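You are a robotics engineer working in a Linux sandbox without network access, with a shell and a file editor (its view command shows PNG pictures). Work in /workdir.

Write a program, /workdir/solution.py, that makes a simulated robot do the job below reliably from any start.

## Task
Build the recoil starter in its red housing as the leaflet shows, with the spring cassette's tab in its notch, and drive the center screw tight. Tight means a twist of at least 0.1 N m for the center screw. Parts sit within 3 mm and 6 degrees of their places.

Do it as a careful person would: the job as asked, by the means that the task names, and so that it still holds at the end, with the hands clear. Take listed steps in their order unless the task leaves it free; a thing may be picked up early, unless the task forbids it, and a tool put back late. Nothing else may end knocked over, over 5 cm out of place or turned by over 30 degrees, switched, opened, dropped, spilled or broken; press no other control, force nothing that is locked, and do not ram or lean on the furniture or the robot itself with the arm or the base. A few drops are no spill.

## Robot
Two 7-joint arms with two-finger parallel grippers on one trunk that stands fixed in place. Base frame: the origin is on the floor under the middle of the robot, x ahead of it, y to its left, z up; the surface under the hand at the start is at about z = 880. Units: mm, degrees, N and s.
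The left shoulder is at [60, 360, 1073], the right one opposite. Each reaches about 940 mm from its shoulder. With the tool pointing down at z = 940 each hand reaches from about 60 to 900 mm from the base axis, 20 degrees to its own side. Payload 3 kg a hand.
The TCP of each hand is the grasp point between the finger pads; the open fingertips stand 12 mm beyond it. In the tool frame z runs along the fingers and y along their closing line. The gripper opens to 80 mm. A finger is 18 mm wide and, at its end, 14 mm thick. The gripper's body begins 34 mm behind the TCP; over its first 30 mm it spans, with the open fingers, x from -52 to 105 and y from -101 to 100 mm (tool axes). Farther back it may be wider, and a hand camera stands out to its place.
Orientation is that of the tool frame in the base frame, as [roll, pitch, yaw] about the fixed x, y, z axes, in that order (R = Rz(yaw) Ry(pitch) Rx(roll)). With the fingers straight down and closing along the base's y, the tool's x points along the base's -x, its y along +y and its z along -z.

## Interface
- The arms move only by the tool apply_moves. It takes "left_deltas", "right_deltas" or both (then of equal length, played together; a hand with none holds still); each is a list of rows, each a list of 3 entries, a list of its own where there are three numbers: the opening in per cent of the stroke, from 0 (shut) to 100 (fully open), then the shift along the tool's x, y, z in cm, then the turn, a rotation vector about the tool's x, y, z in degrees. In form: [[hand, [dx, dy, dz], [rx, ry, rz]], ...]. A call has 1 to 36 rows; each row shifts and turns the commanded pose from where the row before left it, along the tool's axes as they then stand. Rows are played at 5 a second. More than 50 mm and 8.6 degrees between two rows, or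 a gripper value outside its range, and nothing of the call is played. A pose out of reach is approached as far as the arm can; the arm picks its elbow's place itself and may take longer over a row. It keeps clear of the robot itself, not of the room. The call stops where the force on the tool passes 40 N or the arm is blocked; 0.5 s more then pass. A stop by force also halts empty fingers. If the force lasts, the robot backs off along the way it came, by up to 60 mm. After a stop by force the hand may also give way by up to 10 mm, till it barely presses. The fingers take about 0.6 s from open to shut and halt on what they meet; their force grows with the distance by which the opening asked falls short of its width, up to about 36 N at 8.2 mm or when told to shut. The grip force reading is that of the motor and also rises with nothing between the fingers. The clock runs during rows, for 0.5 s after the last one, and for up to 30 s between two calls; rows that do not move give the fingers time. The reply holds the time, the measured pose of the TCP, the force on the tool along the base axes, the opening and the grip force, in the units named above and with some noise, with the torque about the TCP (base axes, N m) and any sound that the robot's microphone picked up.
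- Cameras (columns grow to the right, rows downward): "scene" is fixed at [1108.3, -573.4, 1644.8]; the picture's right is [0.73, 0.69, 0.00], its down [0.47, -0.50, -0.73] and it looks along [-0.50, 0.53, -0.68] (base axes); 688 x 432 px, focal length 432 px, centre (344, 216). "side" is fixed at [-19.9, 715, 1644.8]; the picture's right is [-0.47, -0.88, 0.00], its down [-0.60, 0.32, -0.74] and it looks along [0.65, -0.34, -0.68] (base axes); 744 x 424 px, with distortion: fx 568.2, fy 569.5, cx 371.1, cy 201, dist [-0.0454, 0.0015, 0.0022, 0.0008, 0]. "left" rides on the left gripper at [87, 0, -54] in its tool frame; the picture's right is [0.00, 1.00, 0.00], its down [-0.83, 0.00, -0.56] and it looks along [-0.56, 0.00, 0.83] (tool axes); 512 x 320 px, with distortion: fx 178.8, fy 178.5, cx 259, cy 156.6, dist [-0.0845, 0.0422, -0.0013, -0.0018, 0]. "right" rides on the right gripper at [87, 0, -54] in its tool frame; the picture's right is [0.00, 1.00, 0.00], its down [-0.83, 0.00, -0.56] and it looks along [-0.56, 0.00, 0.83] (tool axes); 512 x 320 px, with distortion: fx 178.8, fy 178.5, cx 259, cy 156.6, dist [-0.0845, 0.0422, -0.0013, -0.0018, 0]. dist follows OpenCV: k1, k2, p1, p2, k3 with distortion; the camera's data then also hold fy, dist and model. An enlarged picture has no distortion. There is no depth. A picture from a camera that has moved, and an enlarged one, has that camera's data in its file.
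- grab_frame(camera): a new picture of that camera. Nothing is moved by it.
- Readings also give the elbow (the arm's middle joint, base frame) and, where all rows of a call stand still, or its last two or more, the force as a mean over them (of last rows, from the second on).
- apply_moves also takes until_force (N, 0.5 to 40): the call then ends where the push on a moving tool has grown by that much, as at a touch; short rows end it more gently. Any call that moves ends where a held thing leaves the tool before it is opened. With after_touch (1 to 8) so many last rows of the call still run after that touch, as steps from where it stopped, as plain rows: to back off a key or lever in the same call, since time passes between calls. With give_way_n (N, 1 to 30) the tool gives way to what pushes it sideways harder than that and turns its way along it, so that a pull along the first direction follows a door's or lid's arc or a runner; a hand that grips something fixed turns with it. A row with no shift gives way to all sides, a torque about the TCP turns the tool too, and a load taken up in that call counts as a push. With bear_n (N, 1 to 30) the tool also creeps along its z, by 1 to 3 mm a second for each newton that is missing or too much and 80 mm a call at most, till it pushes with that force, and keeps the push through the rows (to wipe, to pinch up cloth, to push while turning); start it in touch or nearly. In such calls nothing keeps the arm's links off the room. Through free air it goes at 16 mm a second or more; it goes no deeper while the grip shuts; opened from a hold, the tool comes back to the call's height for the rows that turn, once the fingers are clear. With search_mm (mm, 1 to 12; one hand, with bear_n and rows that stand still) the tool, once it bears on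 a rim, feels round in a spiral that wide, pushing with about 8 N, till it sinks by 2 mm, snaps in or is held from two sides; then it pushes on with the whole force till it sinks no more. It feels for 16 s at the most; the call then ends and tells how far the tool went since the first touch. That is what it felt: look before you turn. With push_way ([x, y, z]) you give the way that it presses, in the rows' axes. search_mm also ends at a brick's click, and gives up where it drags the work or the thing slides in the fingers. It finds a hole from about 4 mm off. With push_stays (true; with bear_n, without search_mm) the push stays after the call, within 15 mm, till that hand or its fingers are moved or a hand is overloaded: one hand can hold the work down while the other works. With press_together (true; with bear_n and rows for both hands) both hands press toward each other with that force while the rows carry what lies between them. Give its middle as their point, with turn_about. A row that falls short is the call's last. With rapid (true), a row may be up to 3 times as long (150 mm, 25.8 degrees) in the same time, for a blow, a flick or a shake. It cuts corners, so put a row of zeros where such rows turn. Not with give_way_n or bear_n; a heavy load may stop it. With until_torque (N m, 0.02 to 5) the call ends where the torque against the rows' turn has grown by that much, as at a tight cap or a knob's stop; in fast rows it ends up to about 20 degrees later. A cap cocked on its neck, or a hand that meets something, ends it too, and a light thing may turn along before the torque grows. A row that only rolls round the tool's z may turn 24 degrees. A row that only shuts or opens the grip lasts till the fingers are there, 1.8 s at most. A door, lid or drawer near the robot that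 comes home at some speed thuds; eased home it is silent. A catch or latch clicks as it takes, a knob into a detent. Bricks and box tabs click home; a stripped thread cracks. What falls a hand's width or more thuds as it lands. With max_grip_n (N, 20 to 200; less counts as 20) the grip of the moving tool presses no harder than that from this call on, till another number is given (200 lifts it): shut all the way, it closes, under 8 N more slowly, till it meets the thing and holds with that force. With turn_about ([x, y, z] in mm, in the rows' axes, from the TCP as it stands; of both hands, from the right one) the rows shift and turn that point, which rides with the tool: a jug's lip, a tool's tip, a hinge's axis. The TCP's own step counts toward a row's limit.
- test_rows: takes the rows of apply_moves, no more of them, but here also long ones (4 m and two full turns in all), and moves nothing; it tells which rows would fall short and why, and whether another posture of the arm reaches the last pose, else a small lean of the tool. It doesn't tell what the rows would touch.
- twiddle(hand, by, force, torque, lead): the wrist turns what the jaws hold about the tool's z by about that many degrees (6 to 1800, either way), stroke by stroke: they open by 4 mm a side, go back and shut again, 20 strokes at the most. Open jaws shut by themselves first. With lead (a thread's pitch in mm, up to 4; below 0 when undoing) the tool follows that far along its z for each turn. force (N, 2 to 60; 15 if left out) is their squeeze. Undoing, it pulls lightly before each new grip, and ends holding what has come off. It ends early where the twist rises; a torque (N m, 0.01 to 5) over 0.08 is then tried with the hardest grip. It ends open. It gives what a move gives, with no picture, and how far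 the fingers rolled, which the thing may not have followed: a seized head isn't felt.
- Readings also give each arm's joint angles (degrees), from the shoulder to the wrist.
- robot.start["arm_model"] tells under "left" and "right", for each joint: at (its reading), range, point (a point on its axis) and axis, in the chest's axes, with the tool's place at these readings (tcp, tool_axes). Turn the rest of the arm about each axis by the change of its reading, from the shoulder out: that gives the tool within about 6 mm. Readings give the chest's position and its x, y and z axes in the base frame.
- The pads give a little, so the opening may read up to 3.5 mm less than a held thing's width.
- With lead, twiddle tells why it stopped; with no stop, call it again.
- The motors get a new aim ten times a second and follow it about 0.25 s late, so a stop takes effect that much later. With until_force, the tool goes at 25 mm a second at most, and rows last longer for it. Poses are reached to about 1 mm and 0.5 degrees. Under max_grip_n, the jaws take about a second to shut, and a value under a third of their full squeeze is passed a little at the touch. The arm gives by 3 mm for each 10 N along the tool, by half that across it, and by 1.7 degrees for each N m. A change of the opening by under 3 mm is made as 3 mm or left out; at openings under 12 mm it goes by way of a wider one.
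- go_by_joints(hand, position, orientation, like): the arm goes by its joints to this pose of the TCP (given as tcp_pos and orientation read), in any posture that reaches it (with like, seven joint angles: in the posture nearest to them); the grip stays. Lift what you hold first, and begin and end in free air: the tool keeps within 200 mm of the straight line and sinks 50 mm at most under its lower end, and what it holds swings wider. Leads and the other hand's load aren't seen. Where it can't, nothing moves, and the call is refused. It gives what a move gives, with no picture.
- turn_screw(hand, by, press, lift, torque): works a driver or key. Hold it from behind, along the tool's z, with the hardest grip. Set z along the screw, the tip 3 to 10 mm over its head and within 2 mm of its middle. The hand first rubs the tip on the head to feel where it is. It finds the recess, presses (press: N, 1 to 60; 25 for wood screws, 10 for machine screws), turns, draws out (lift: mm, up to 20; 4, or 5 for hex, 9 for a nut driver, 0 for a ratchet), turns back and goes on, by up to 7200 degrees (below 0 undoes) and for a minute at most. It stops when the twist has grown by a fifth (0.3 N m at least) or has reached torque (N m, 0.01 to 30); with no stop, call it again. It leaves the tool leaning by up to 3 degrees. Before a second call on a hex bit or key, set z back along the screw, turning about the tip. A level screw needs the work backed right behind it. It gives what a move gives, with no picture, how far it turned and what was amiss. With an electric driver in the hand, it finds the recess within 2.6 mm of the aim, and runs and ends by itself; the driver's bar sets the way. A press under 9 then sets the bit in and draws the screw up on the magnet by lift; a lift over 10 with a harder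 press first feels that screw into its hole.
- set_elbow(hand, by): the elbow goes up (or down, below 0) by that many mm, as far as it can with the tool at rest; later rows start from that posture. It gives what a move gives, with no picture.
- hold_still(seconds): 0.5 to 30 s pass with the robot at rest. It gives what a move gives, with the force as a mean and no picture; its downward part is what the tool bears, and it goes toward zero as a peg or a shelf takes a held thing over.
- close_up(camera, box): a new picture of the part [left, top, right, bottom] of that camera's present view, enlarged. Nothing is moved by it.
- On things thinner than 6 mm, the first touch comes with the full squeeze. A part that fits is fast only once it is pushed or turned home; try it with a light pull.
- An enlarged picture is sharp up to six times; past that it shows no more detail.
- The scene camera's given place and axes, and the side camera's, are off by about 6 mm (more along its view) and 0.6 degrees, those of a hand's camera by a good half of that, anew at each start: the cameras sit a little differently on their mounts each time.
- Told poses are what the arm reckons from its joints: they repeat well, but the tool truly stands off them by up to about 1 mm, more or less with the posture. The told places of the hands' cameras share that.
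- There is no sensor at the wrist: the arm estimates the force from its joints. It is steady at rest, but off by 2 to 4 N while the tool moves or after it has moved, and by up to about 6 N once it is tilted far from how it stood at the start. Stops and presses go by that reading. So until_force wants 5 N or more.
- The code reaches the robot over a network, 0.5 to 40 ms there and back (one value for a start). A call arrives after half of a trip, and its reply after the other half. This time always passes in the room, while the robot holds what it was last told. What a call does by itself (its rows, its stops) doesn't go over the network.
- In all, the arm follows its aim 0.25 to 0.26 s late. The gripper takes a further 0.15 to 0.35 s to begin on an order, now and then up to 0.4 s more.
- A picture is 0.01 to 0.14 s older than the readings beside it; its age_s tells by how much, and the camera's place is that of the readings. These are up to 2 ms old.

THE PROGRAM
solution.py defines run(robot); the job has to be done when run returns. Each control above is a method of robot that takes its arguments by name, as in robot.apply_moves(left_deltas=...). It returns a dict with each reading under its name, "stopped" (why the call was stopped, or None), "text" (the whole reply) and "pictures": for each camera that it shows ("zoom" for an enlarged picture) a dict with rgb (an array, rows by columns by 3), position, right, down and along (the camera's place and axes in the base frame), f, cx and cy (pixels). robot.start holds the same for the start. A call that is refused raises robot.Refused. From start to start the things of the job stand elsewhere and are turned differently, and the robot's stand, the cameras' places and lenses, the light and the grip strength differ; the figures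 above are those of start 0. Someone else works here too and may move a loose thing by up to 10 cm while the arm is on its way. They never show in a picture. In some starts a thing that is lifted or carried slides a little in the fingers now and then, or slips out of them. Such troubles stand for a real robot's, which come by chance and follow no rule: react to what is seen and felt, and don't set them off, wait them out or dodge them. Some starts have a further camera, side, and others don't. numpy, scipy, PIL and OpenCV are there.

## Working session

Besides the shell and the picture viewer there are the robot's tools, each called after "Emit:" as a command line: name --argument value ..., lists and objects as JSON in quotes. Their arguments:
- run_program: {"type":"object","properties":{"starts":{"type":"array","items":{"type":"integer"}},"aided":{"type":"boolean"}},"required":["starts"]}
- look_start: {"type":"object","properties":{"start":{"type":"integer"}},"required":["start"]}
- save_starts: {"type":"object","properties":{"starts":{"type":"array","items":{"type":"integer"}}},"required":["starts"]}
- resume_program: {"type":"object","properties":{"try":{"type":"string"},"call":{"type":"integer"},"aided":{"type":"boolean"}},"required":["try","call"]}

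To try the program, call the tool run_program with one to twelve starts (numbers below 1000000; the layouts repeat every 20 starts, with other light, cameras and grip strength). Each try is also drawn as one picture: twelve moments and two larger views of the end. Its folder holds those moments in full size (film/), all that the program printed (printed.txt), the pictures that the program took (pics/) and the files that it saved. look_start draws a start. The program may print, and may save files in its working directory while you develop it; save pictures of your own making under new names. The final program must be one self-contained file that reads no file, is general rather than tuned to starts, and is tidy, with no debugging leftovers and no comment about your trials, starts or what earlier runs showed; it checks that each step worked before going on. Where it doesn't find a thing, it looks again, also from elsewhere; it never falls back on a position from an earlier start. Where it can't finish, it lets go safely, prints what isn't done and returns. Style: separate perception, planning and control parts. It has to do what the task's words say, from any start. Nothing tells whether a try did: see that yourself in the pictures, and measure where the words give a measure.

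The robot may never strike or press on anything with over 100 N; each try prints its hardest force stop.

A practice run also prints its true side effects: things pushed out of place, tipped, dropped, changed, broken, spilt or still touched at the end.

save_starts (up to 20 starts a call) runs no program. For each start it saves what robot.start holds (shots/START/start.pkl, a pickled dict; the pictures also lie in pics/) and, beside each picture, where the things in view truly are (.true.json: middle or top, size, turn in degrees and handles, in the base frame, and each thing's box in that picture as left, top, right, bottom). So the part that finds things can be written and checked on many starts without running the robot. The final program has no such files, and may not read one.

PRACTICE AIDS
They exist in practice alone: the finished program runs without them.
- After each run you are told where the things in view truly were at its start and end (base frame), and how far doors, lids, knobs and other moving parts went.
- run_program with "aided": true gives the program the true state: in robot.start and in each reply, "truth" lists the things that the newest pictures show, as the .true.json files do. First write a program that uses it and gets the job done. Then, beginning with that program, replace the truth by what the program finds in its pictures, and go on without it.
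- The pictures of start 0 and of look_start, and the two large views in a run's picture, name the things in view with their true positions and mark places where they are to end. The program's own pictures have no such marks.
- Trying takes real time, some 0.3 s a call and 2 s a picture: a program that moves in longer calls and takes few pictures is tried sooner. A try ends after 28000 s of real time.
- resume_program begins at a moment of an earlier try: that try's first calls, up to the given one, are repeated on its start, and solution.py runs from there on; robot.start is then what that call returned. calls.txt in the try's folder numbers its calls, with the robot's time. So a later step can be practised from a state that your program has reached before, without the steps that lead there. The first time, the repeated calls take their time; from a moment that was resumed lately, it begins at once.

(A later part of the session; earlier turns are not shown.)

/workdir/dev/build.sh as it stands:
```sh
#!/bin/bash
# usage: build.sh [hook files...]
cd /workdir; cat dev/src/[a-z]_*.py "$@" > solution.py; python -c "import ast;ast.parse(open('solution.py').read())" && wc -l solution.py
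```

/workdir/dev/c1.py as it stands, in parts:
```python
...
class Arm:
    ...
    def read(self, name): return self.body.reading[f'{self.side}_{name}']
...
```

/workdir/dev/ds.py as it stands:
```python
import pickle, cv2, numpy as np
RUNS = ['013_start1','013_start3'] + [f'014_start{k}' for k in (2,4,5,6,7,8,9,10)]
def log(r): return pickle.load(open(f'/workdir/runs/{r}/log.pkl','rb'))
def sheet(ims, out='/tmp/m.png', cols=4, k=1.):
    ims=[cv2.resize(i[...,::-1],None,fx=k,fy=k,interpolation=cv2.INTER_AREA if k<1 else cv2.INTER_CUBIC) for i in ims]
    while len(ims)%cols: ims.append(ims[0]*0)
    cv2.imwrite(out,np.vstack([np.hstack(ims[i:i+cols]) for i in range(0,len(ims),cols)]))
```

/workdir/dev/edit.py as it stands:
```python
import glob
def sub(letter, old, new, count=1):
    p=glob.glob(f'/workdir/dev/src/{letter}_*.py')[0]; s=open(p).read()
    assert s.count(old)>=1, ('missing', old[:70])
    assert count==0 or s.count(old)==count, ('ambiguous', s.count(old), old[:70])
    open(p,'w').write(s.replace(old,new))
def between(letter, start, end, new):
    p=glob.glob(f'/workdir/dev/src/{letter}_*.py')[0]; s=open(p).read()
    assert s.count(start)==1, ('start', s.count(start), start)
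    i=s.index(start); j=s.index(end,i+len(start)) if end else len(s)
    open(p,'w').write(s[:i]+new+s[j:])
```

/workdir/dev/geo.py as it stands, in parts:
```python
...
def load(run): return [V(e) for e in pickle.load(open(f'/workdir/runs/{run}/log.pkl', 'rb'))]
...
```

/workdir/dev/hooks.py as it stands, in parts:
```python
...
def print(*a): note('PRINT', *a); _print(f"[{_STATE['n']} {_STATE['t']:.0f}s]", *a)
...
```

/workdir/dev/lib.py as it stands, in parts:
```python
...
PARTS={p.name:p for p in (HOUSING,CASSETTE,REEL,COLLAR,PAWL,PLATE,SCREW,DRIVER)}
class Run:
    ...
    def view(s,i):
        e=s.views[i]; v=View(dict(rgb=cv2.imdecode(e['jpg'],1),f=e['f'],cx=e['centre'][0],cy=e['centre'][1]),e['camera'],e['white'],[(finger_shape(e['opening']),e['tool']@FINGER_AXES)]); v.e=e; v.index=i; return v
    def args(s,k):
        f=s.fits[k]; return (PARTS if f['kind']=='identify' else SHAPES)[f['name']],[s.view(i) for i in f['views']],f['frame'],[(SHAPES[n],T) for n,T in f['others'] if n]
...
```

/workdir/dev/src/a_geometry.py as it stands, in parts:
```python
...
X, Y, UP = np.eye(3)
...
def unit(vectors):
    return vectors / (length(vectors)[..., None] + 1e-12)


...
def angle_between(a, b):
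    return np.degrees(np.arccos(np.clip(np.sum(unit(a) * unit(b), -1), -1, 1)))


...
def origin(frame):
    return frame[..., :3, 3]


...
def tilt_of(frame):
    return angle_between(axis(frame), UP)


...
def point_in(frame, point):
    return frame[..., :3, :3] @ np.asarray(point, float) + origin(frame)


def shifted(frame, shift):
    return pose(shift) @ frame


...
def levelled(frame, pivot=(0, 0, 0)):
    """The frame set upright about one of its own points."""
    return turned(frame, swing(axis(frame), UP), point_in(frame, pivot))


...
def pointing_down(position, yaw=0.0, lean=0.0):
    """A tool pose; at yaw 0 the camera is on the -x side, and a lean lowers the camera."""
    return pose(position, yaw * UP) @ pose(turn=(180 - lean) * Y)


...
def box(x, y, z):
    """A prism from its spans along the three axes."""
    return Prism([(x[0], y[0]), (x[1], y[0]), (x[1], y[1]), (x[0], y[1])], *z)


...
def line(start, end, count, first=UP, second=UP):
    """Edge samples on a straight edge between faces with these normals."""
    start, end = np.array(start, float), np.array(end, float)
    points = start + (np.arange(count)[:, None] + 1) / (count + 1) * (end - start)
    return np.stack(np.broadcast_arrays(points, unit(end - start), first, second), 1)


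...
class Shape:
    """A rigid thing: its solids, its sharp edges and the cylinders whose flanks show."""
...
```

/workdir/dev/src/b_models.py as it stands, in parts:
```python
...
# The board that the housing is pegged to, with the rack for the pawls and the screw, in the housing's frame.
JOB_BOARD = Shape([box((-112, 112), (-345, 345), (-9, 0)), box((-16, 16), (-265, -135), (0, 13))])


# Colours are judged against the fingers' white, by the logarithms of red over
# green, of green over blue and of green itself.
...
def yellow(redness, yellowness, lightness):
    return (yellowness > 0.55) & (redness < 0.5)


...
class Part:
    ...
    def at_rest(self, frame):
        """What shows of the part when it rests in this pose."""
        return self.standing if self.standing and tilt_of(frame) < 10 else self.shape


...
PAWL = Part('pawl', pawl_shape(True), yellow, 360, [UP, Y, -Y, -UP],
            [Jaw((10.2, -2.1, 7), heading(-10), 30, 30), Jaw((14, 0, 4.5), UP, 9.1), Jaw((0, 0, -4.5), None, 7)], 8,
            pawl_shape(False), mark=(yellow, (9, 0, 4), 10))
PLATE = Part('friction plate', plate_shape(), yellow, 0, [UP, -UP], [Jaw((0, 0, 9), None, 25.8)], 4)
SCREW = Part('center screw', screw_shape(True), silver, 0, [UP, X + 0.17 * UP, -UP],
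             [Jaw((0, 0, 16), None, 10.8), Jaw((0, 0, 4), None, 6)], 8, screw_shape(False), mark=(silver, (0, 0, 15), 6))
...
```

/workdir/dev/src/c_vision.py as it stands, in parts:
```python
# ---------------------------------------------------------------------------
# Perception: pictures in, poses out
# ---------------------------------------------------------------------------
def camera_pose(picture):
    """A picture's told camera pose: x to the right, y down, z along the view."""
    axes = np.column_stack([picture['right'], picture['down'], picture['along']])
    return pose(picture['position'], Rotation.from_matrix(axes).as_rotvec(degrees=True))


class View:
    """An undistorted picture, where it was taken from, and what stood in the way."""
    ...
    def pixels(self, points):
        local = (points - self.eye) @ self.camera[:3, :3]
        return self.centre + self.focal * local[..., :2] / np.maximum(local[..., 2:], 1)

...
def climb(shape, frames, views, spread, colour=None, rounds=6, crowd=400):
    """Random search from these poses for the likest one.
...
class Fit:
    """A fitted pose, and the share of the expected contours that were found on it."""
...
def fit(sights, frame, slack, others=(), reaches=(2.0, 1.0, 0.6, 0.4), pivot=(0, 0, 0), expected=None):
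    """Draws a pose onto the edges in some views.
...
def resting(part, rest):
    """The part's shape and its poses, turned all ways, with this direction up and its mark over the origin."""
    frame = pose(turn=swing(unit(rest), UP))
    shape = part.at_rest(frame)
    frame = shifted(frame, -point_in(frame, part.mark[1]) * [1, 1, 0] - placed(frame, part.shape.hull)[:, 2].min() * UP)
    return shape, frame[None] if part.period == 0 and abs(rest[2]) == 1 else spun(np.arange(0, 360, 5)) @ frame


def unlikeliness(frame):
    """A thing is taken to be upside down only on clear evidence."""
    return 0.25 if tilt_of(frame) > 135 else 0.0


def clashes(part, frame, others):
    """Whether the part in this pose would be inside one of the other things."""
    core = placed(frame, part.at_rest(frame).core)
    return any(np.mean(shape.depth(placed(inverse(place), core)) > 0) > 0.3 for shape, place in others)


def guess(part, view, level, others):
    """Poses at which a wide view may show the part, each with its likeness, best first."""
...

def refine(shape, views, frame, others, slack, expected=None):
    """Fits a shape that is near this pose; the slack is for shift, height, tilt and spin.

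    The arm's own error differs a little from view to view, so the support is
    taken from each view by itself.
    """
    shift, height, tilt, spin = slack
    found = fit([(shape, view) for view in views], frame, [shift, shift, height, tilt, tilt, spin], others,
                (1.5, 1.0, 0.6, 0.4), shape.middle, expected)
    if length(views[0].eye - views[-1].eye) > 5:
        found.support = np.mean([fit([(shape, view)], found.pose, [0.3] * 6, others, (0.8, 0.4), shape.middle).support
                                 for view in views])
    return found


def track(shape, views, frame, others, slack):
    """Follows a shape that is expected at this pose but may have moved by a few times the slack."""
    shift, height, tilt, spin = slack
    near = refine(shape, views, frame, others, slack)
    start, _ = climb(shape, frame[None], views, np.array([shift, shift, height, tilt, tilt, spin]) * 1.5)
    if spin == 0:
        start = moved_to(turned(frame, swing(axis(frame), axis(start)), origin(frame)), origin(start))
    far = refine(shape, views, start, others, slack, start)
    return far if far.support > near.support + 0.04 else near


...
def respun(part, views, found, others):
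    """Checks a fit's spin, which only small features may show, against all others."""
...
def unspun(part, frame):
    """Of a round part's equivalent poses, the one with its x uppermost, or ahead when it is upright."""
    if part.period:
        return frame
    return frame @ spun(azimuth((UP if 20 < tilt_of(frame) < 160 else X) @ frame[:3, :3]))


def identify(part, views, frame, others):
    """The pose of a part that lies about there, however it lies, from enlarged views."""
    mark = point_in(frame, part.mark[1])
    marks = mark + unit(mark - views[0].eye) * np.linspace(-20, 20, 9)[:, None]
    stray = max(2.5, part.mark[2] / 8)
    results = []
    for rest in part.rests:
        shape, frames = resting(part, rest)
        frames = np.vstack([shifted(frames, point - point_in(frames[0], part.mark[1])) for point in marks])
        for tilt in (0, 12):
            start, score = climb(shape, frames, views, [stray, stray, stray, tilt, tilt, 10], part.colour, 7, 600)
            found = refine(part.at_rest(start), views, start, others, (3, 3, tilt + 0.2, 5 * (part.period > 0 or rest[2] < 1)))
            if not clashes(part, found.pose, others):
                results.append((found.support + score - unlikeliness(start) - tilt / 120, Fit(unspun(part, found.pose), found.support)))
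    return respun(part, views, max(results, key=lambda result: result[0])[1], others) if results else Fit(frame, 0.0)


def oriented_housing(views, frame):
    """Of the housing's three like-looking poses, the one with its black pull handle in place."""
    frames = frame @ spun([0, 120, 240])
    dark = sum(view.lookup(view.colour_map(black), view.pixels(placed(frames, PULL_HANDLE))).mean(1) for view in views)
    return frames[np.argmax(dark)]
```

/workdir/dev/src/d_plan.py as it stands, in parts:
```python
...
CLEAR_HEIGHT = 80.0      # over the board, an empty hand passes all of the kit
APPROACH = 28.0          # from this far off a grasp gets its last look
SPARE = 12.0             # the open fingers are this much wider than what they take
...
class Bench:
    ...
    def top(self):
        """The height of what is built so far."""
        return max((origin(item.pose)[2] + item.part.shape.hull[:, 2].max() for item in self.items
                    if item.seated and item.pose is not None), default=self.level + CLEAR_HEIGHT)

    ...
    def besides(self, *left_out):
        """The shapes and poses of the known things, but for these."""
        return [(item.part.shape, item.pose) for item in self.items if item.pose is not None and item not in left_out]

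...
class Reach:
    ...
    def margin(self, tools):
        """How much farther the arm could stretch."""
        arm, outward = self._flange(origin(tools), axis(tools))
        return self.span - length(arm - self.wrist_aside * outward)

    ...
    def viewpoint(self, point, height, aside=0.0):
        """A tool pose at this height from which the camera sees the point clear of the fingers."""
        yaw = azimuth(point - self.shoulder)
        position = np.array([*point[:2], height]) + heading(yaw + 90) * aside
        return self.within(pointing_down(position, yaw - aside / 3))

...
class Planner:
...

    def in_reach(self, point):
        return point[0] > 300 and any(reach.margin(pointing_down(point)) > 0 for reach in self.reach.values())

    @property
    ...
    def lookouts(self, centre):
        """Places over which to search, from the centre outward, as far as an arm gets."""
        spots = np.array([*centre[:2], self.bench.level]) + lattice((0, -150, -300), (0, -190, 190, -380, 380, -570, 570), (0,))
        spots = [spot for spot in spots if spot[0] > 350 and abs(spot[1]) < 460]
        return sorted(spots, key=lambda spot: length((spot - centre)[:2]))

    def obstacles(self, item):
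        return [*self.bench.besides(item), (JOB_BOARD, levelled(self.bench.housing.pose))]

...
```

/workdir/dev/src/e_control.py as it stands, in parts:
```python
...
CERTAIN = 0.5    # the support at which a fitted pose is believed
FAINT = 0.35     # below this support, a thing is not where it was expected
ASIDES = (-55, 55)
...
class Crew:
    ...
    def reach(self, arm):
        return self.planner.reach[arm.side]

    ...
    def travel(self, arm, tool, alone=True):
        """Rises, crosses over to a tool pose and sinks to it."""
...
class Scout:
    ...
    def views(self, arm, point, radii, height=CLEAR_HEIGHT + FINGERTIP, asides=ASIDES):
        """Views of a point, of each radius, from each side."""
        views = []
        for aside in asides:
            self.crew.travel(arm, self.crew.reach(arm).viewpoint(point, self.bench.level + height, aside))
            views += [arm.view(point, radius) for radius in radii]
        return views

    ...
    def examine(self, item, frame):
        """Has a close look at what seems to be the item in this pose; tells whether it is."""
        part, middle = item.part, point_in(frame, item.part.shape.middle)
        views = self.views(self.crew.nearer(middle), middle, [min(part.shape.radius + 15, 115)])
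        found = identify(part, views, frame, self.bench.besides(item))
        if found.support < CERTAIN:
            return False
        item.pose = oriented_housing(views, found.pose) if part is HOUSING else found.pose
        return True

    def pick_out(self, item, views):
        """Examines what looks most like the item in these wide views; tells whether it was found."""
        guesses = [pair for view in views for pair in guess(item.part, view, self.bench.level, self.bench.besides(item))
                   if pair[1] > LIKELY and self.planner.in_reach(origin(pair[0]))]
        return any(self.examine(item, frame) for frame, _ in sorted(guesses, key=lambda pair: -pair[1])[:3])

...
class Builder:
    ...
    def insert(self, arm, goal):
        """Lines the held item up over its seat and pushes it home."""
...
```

View /tmp/m.png

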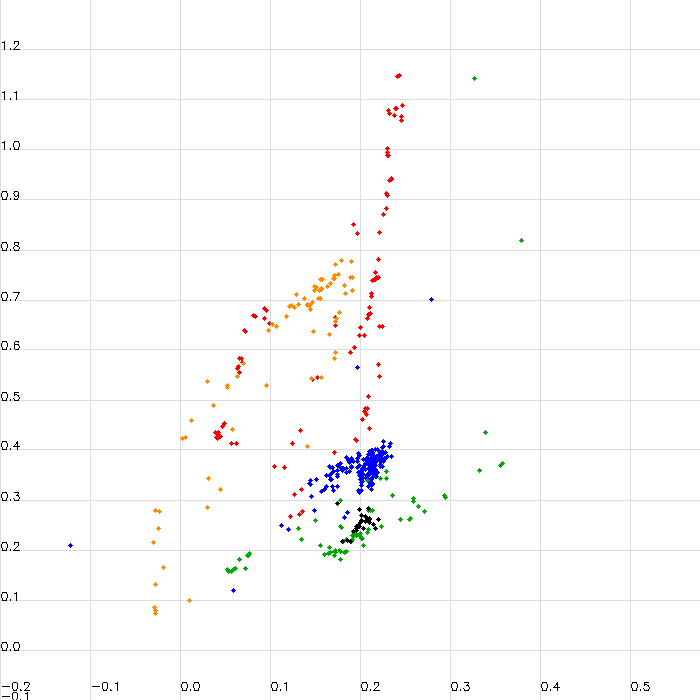

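```bash
cd /workdir; cat > /tmp/e.py <<'EOF'
import sys; sys.path.insert(0,'/workdir/dev')
from edit import *
sub('b','return (yellowness > 0.55) & (redness < 0.5)','return (yellowness > 0.27 + 1.05 * redness) & (redness > -0.06) & (redness < 0.5)')
between('c','def refine(shape','def track(','''def refine(shape, views, frame, others, slack, expected=None):
    """Fits a shape that is near this pose; the slack is for shift, height, tilt and spin."""
    shift, height, tilt, spin = slack
    return fit([(shape, view) for view in views], frame, [shift, shift, height, tilt, tilt, spin], others,
               (1.5, 1.0, 0.6, 0.4), shape.middle, expected)


''')
between('c','def identify(part','def oriented_housing','''def awry(part, frame):
    """By how many degrees the part is off all ways in which it rests on a level top."""
    return min(angle_between(UP @ unspun(part, frame)[:3, :3], rest) for rest in part.rests)


def identify(part, views, frame, others):
    """The pose of a part that lies about there, however it lies, from enlarged views.

    The arm's own error differs a little from view to view, so the support is
    taken from each view by itself.  A part that would have to lean gets less.
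    """
    mark = point_in(frame, part.mark[1])
    marks = mark + unit(mark - views[0].eye) * np.linspace(-20, 20, 9)[:, None]
    stray = max(2.5, part.mark[2] / 8)
    results = []
    for rest in part.rests:
        shape, frames = resting(part, rest)
        frames = np.vstack([shifted(frames, point - point_in(frames[0], part.mark[1])) for point in marks])
        for tilt in (0, 12):
            start, score = climb(shape, frames, views, [stray, stray, stray, tilt, tilt, 10], part.colour, 7, 600)
            found = refine(part.at_rest(start), views, start, others, (3, 3, tilt + 0.2, 5 * (part.period > 0 or rest[2] < 1)))
            if not clashes(part, found.pose, others):
                results.append((found.support + score - unlikeliness(start) - tilt / 120, found))
    if not results:
        return Fit(frame, 0.0)
    frame = respun(part, views, max(results, key=lambda result: result[0])[1], others).pose
    support = np.mean([track(part.at_rest(frame), [view], frame, others, (1, 1, 0.5, 0.5)).support for view in views])
    return Fit(unspun(part, frame), support - awry(part, frame) / 150)


''')
sub('e','''        if found.support < CERTAIN:
            return False
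        item.pose = oriented''','''        if found.support < (CERTAIN if part.shape.radius > 20 else DISTINCT):
            return False
        item.pose = oriented''')
sub('e','''FAINT = 0.35 ''','''DISTINCT = 0.66  # the same for a small part, which has many look-alikes
FAINT = 0.35 ''')
sub('e','key=lambda pair: -pair[1])[:3])','key=lambda pair: -pair[1])[:6])')
EOF
python /tmp/e.py
cat > /tmp/t.py <<'EOF'
exec(open('/workdir/dev/lib.py').read())
print({p.name:round(p.shape.radius,1) for p in PARTS.values()})
R=Run('017_start11')
O=[(PARTS[f['name']].shape,f['pose']) for f in R.fits[:5]]
for i in (3,4):
  for p in (PAWL,PLATE,SCREW): print(i,p.name,[(origin(f).round().tolist(),round(float(s),2)) for f,s in guess(p,R.view(i),889.6,O if p is not PLATE else O[:4])])
for n in ('017_start11','017_start12','015_start0'):
    R=Run(n)
    for k,f in enumerate(R.fits):
        if f['kind']!='identify' or f['name']=='housing': continue
        r=identify(*R.args(k)); print(n[4:],k,f['name'][:17].ljust(17),origin(r.pose).round(),int(tilt_of(r.pose)),'sup %.2f'%r.support)
EOF
OMP_NUM_THREADS=1 python /tmp/t.py | sort -k3,4 -s
```

```text
{'housing': np.float64(106.2), 'spring cassette': np.float64(33.3), 'rope reel': np.float64(59.1), 'friction collar': np.float64(12.5), 'pawl': np.float64(16.9), 'friction plate': np.float64(27.8), 'center screw': np.float64(10.2), 'screwdriver': np.float64(102.3)}
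4 pawl [([762.0, -220.0, 902.0], 0.66), ([763.0, -171.0, 900.0], 0.63), ([928.0, -59.0, 892.0], 0.47), ([927.0, -100.0, 899.0], 0.44), ([828.0, -320.0, 889.0], 0.4), ([956.0, -148.0, 877.0], 0.39), ([831.0, -276.0, 902.0], 0.38), ([679.0, -227.0, 913.0], 0.21), ([677.0, -170.0, 896.0], 0.13)]
3 pawl [([903.0, 374.0, 894.0], 0.46), ([901.0, 408.0, 885.0], 0.43), ([938.0, -9.0, 884.0], 0.41), ([1041.0, 431.0, 871.0], 0.39), ([957.0, 41.0, 880.0], 0.36), ([1039.0, 379.0, 882.0], 0.35), ([983.0, 424.0, 892.0], 0.31)]
start11 9 center screw      [763. 241. 898.] 0 sup 0.00
start11 10 center screw      [756.  -2. 944.] 0 sup 0.39
start11 11 center screw      [766.  -9. 937.] 80 sup 0.47
start12 8 center screw      [763. 241. 895.] 0 sup 0.00
start12 9 center screw      [758.  -5. 942.] 0 sup 0.34
start12 10 center screw      [ 768. -271.  892.] 0 sup 0.97
start12 20 center screw      [782. 239. 890.] 63 sup 0.13
start12 21 center screw      [758.  -0. 968.] 90 sup 0.49
start12 22 center screw      [762. -39. 935.] 0 sup 0.00
start12 23 center screw      [787.  30. 897.] 80 sup 0.31
start12 24 center screw      [925. 399. 890.] 0 sup 0.42
start0 45 center screw      [ 769. -269.  891.] 0 sup 0.95
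start11 8 friction collar   [ 838. -210.  890.] 0 sup 0.79
start11 12 friction collar   [676. 174. 897.] 107 sup 0.26
start11 13 friction collar   [ 694. -323.  897.] 119 sup 0.49
start11 14 friction collar   [687. 271. 881.] 54 sup 0.28
start11 15 friction collar   [ 695. -261.  903.] 124 sup 0.27
start11 16 friction collar   [ 773. -243.  903.] 50 sup 0.12
start12 7 friction collar   [ 839. -212.  888.] 0 sup 0.88
start12 11 friction collar   [681. 175. 891.] 64 sup 0.31
start12 12 friction collar   [ 693. -324.  899.] 118 sup 0.52
start12 13 friction collar   [681. 273. 887.] 117 sup 0.20
start12 14 friction collar   [ 694. -265.  903.] 123 sup 0.30
start0 21 friction collar   [ 837. -210.  889.] 0 sup 0.87
start11 4 friction plate    [ 840. -300.  890.] 0 sup 0.91
start12 4 friction plate    [ 840. -302.  888.] 0 sup 0.91
start0 39 friction plate    [ 841. -300.  889.] 0 sup 0.91
start11 5 pawl              [ 762. -220.  903.] 0 sup 0.97
start11 6 pawl              [ 827. -300.  877.] 36 sup 0.43
start11 7 pawl              [ 830. -286.  886.] 47 sup 0.02
start11 17 pawl              [ 762. -172.  903.] 0 sup 0.96
start12 5 pawl              [ 763. -221.  901.] 0 sup 0.99
start12 6 pawl              [ 763. -173.  901.] 0 sup 0.98
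start12 17 pawl              [ 841. -288.  888.] 179 sup 0.22
start12 19 pawl              [ 965. -154.  885.] 0 sup 0.36
start0 27 pawl              [ 763. -172.  903.] 0 sup 1.00
start0 33 pawl              [ 762. -220.  903.] 0 sup 1.00
start11 19 pawl              [893. 386. 893.] 0 sup 0.43
start12 16 pawl              [906. 400. 880.] 0 sup 0.42
start11 20 pawl              [942. -87. 888.] 120 sup 0.36
start11 21 pawl              [946.   5. 885.] 57 sup 0.38
start11 18 pawl              [948. -67. 885.] 65 sup 0.50
start12 15 pawl              [949. -73. 883.] 65 sup 0.49
start12 18 pawl              [954.  42. 880.] 58 sup 0.30
3 friction plate [([1013.0, 421.0, 876.0], 0.31), ([948.0, 23.0, 878.0], 0.25)]
4 friction plate [([846.0, -302.0, 882.0], 0.66), ([956.0, -126.0, 881.0], 0.25), ([774.0, -164.0, 879.0], 0.16), ([776.0, -217.0, 876.0], 0.14)]
start11 2 rope reel         [768. 162. 889.] 0 sup 0.87
start12 2 rope reel         [768. 162. 889.] 0 sup 0.91
start0 7 rope reel         [768. 161. 889.] 0 sup 0.92
start0 9 rope reel         [769. 112. 905.] 17 sup 0.81
start0 15 rope reel         [769. -19. 906.] 0 sup 0.89
3 center screw [([763.0, 241.0, 897.0], 0.64), ([758.0, 3.0, 941.0], 0.62), ([814.0, 42.0, 890.0], 0.56), ([925.0, 398.0, 889.0], 0.56), ([680.0, 166.0, 878.0], 0.5), ([674.0, 159.0, 896.0], 0.4), ([763.0, 272.0, 898.0], 0.36), ([675.0, 277.0, 880.0], 0.35), ([797.0, 273.0, 899.0], 0.32)]
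4 center screw [([778.0, -273.0, 873.0], 0.59), ([759.0, -40.0, 939.0], 0.57), ([693.0, -337.0, 888.0], 0.33), ([693.0, -337.0, 889.0], 0.33), ([779.0, -157.0, 890.0], 0.31), ([781.0, -273.0, 899.0], 0.3), ([783.0, -199.0, 902.0], 0.27), ([778.0, -290.0, 888.0], 0.26), ([786.0, -251.0, 898.0], 0.17)]
start11 1 screwdriver       [ 691. -349.  897.] 86 sup 0.76
start12 1 screwdriver       [ 692. -350.  895.] 86 sup 0.80
start0 57 screwdriver       [ 692. -348.  896.] 87 sup 0.82
start0 77 screwdriver       [ 694. -347.  893.] 85 sup 0.88
start11 3 spring cassette   [788. 272. 889.] 0 sup 0.72
start12 3 spring cassette   [788. 271. 889.] 0 sup 0.77
start0 1 spring cassette   [788. 271. 887.] 0 sup 0.75
```

```bash
cd /workdir; python - <<'EOF'
import json,glob
seen={}
for f in glob.glob('shots/*/pics/*.true.json')+glob.glob('shots/*/*.true.json'):
    d=json.load(open(f)); L=d if isinstance(d,list) else d.get('things',d.get('truth'))
    for t in L:
        if 'size' in t: seen.setdefault(t['name'],set()).add((tuple(round(a) for a in t.get('centre',t.get('top',[0]))),tuple(round(a) for a in t['size']),round(t.get('yaw',0))))
for k,v in seen.items():
    c=sorted(v)[0][0]
    if len(c)==3 and 200<c[0]<1250 and abs(c[1])<900: print(k,sorted(v)[:2],len(v))
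EOF
```

```text
spring cassette [((785, 268, 894), (56, 66, 10), -35)] 1
rope reel [((768, 162, 902), (116, 116, 26), -70)] 1
starter pawl [((772, -220, 902), (9, 30, 17), -90), ((772, -172, 902), (9, 30, 17), -90)] 2
friction collar [((838, -210, 894), (23, 23, 10), -90)] 1
friction plate [((840, -300, 894), (54, 54, 11), -90)] 1
cross screwdriver [((694, -248, 904), (204, 34, 31), -90)] 1
starter housing [((777, -1, 915), (200, 169, 52), -90)] 1
starter job board [((768, -20, 903), (690, 224, 47), -90)] 1
tire inflator [((988, -50, 961), (220, 113, 163), -90)] 1
ball pressurizer cap [((1100, 220, 1107), (86, 86, 18), 90)] 1
center screw [((768, -270, 902), (11, 11, 18), -90)] 1
maple block [((770, -590, 915), (120, 45, 70), 100)] 1
starter leaflet [((680, 594, 1013), (420, 193, 265), -77)] 1
tire inflator air chuck [((990, -130, 1022), (25, 25, 36), -90)] 1
```

```bash
cd /workdir; cat > /tmp/t.py <<'EOF'
exec(open('/workdir/dev/lib.py').read())
import json
ims=[]
for i in range(20):
    s=pickle.load(open(f'shots/{i}/start.pkl','rb')); p=s['pictures']['scene']; im=p['rgb'].copy()
    v=View(p,camera_pose(p))
    for y in (325,400,500):
        a,b=v.pixels(np.array([[400,y,880],[1000,y,880.]])).astype(int); cv2.line(im,tuple(a),tuple(b),(0,255,255),1)
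    cv2.putText(im,str(i),(5,30),0,1,(255,255,0),2); ims.append(cv2.resize(im,(440,276),interpolation=cv2.INTER_AREA))
    for f in glob.glob(f'shots/{i}/**/*.true.json',recursive=True):
        d=json.load(open(f)); L=d if isinstance(d,list) else d.get('things',d.get('truth'))
        for t in L:
            if 'leaflet' in t['name']: print(i,t)
sheet(ims,cols=4)
EOF
OMP_NUM_THREADS=1 python /tmp/t.py
```

```text
14 {'name': 'starter leaflet', 'centre': [680.0, 594.0, 1013.0], 'size': [420.0, 193.0, 265.0], 'yaw': -77.0, 'tilt': 0, 'foot_top_z': [880.0, 1145.0], 'box': [97, 130, 373, 409]}
14 {'name': 'starter leaflet', 'centre': [680.0, 594.0, 1013.0], 'size': [420.0, 193.0, 265.0], 'yaw': -77.0, 'tilt': 0, 'foot_top_z': [880.0, 1145.0], 'box': [437, 30, 537, 180]}
14 {'name': 'starter leaflet', 'centre': [680.0, 594.0, 1013.0], 'size': [420.0, 193.0, 265.0], 'yaw': -77.0, 'tilt': 0, 'foot_top_z': [880.0, 1145.0], 'box': [495, 22, 2017, 792]}
14 {'name': 'starter leaflet', 'centre': [680.0, 594.0, 1013.0], 'size': [420.0, 193.0, 265.0], 'yaw': -77.0, 'tilt': 0, 'foot_top_z': [880.0, 1145.0], 'box': [313, -248, 1852, 440]}
```

View /tmp/m.png

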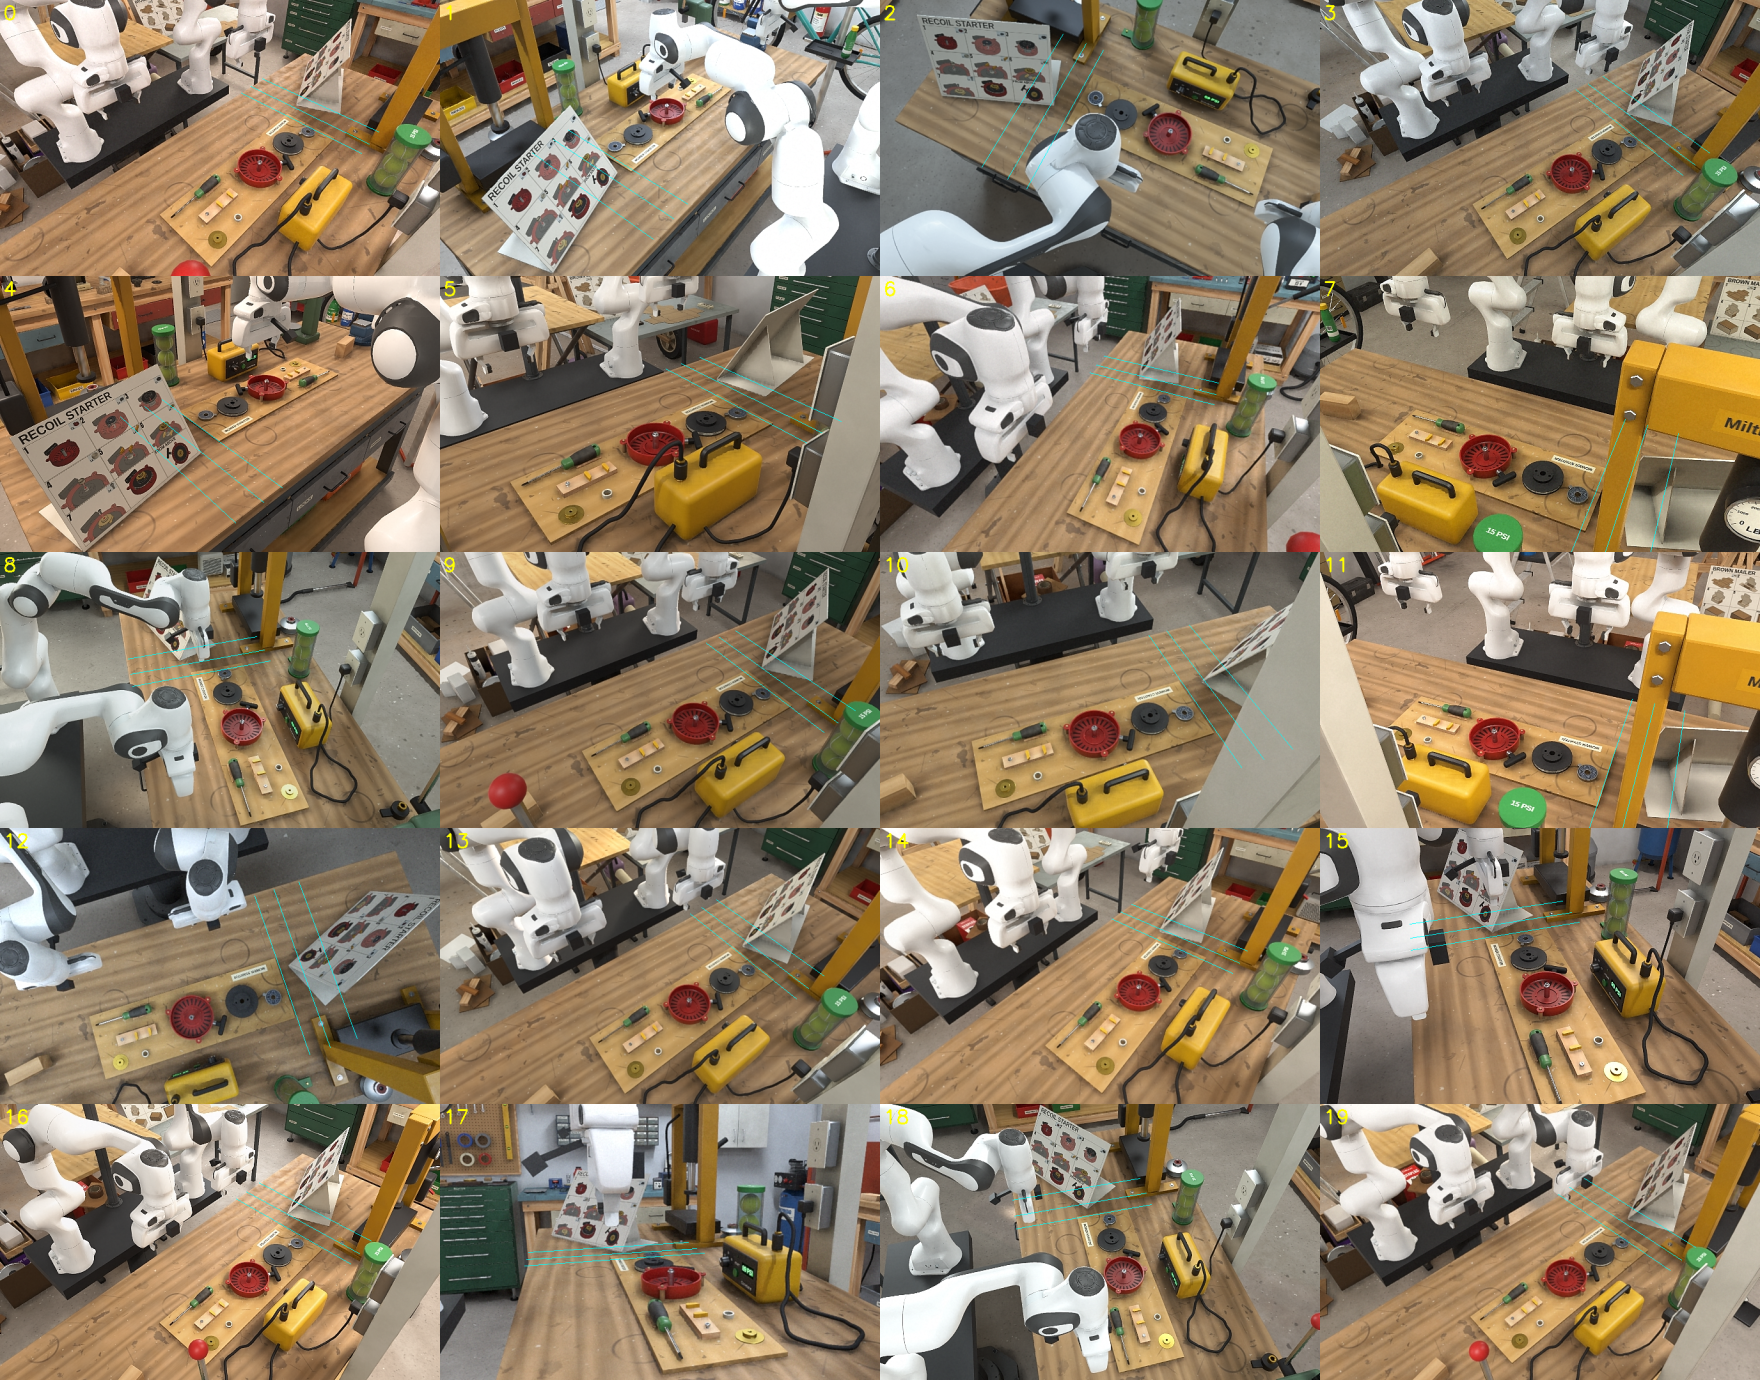

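View /workdir/runs/017_start12/film.png

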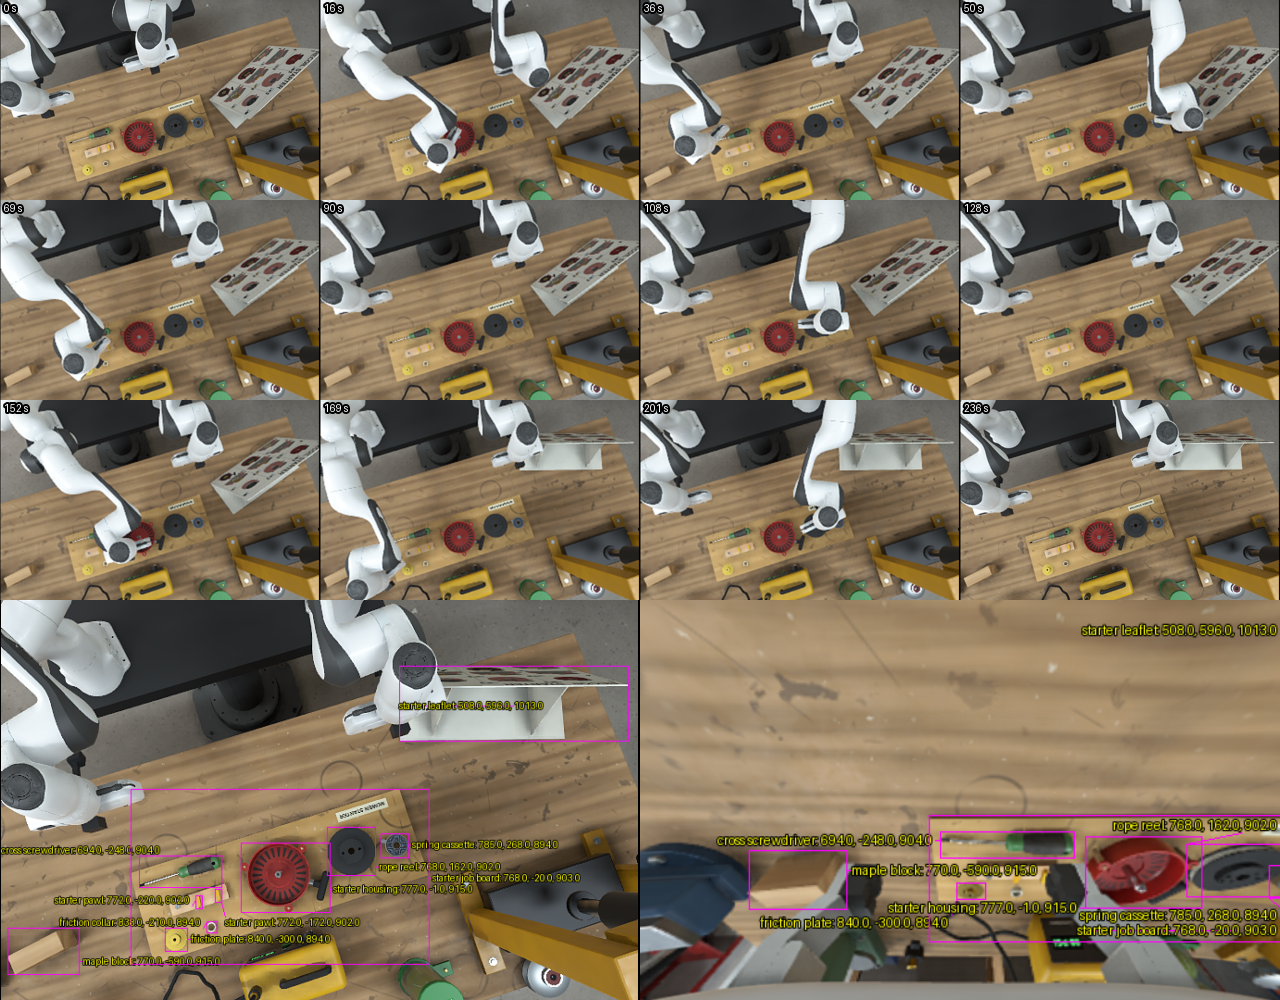

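```bash
cd /workdir; cat > /tmp/e.py <<'EOF'
import sys; sys.path.insert(0,'/workdir/dev')
from edit import *
sub('b','''box((-16, 16), (-265, -135), (0, 13))])
''','''box((-16, 16), (-265, -135), (0, 13))])
# Tall things may stand beyond its ends.
BESIDE_BOARD = Shape([box((-200, 200), span, (20, 400)) for span in ((405, 600), (-600, -405))])
''')
sub('d','''APPROACH = 28.0 ''','''SIDE_ROOM = 280.0        # a looking hand keeps within this to either side of the housing, and so over the board
APPROACH = 28.0 ''')
sub('d','''    def in_reach(self, point):
        return point[0] > 300 and any(reach.margin(pointing_down(point)) > 0 for reach in self.reach.values())
''','''    def beyond(self, point, room):
        """By how much the point lies farther to the left, or below 0 to the right, than this from the housing."""
        aside = point[1] - (0 if self.bench.housing.pose is None else origin(self.bench.housing.pose)[1])
        return aside - np.clip(aside, -room, room)

    def in_reach(self, point):
        return (point[0] > 300 and abs(self.beyond(point, SIDE_ROOM)) < 170
                and any(reach.margin(pointing_down(point)) > 0 for reach in self.reach.values()))
''')
sub('d','''spots = [spot for spot in spots if spot[0] > 350 and abs(spot[1]) < 460]''','''spots = [spot for spot in spots if spot[0] > 350 and abs(self.beyond(spot, SIDE_ROOM)) < 130]''')
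sub('d','''        return [*self.bench.besides(item), (JOB_BOARD, levelled(self.bench.housing.pose))]''','''        return self.bench.besides(item) + [(shape, levelled(self.bench.housing.pose)) for shape in (JOB_BOARD, BESIDE_BOARD)]''')
sub('e','''        views = []
        for aside in asides:
            self.crew.travel(arm, self.crew.reach(arm).viewpoint(point, self.bench.level + height, aside))''','''        views = []
        for aside in np.subtract(asides, self.planner.beyond(point, SIDE_ROOM - np.ptp(asides) / 2)):
            self.crew.travel(arm, self.crew.reach(arm).viewpoint(point, self.bench.level + height, aside))''')
EOF
python /tmp/e.py; dev/build.sh dev/hooks.py
```

```text
1722 solution.py
```

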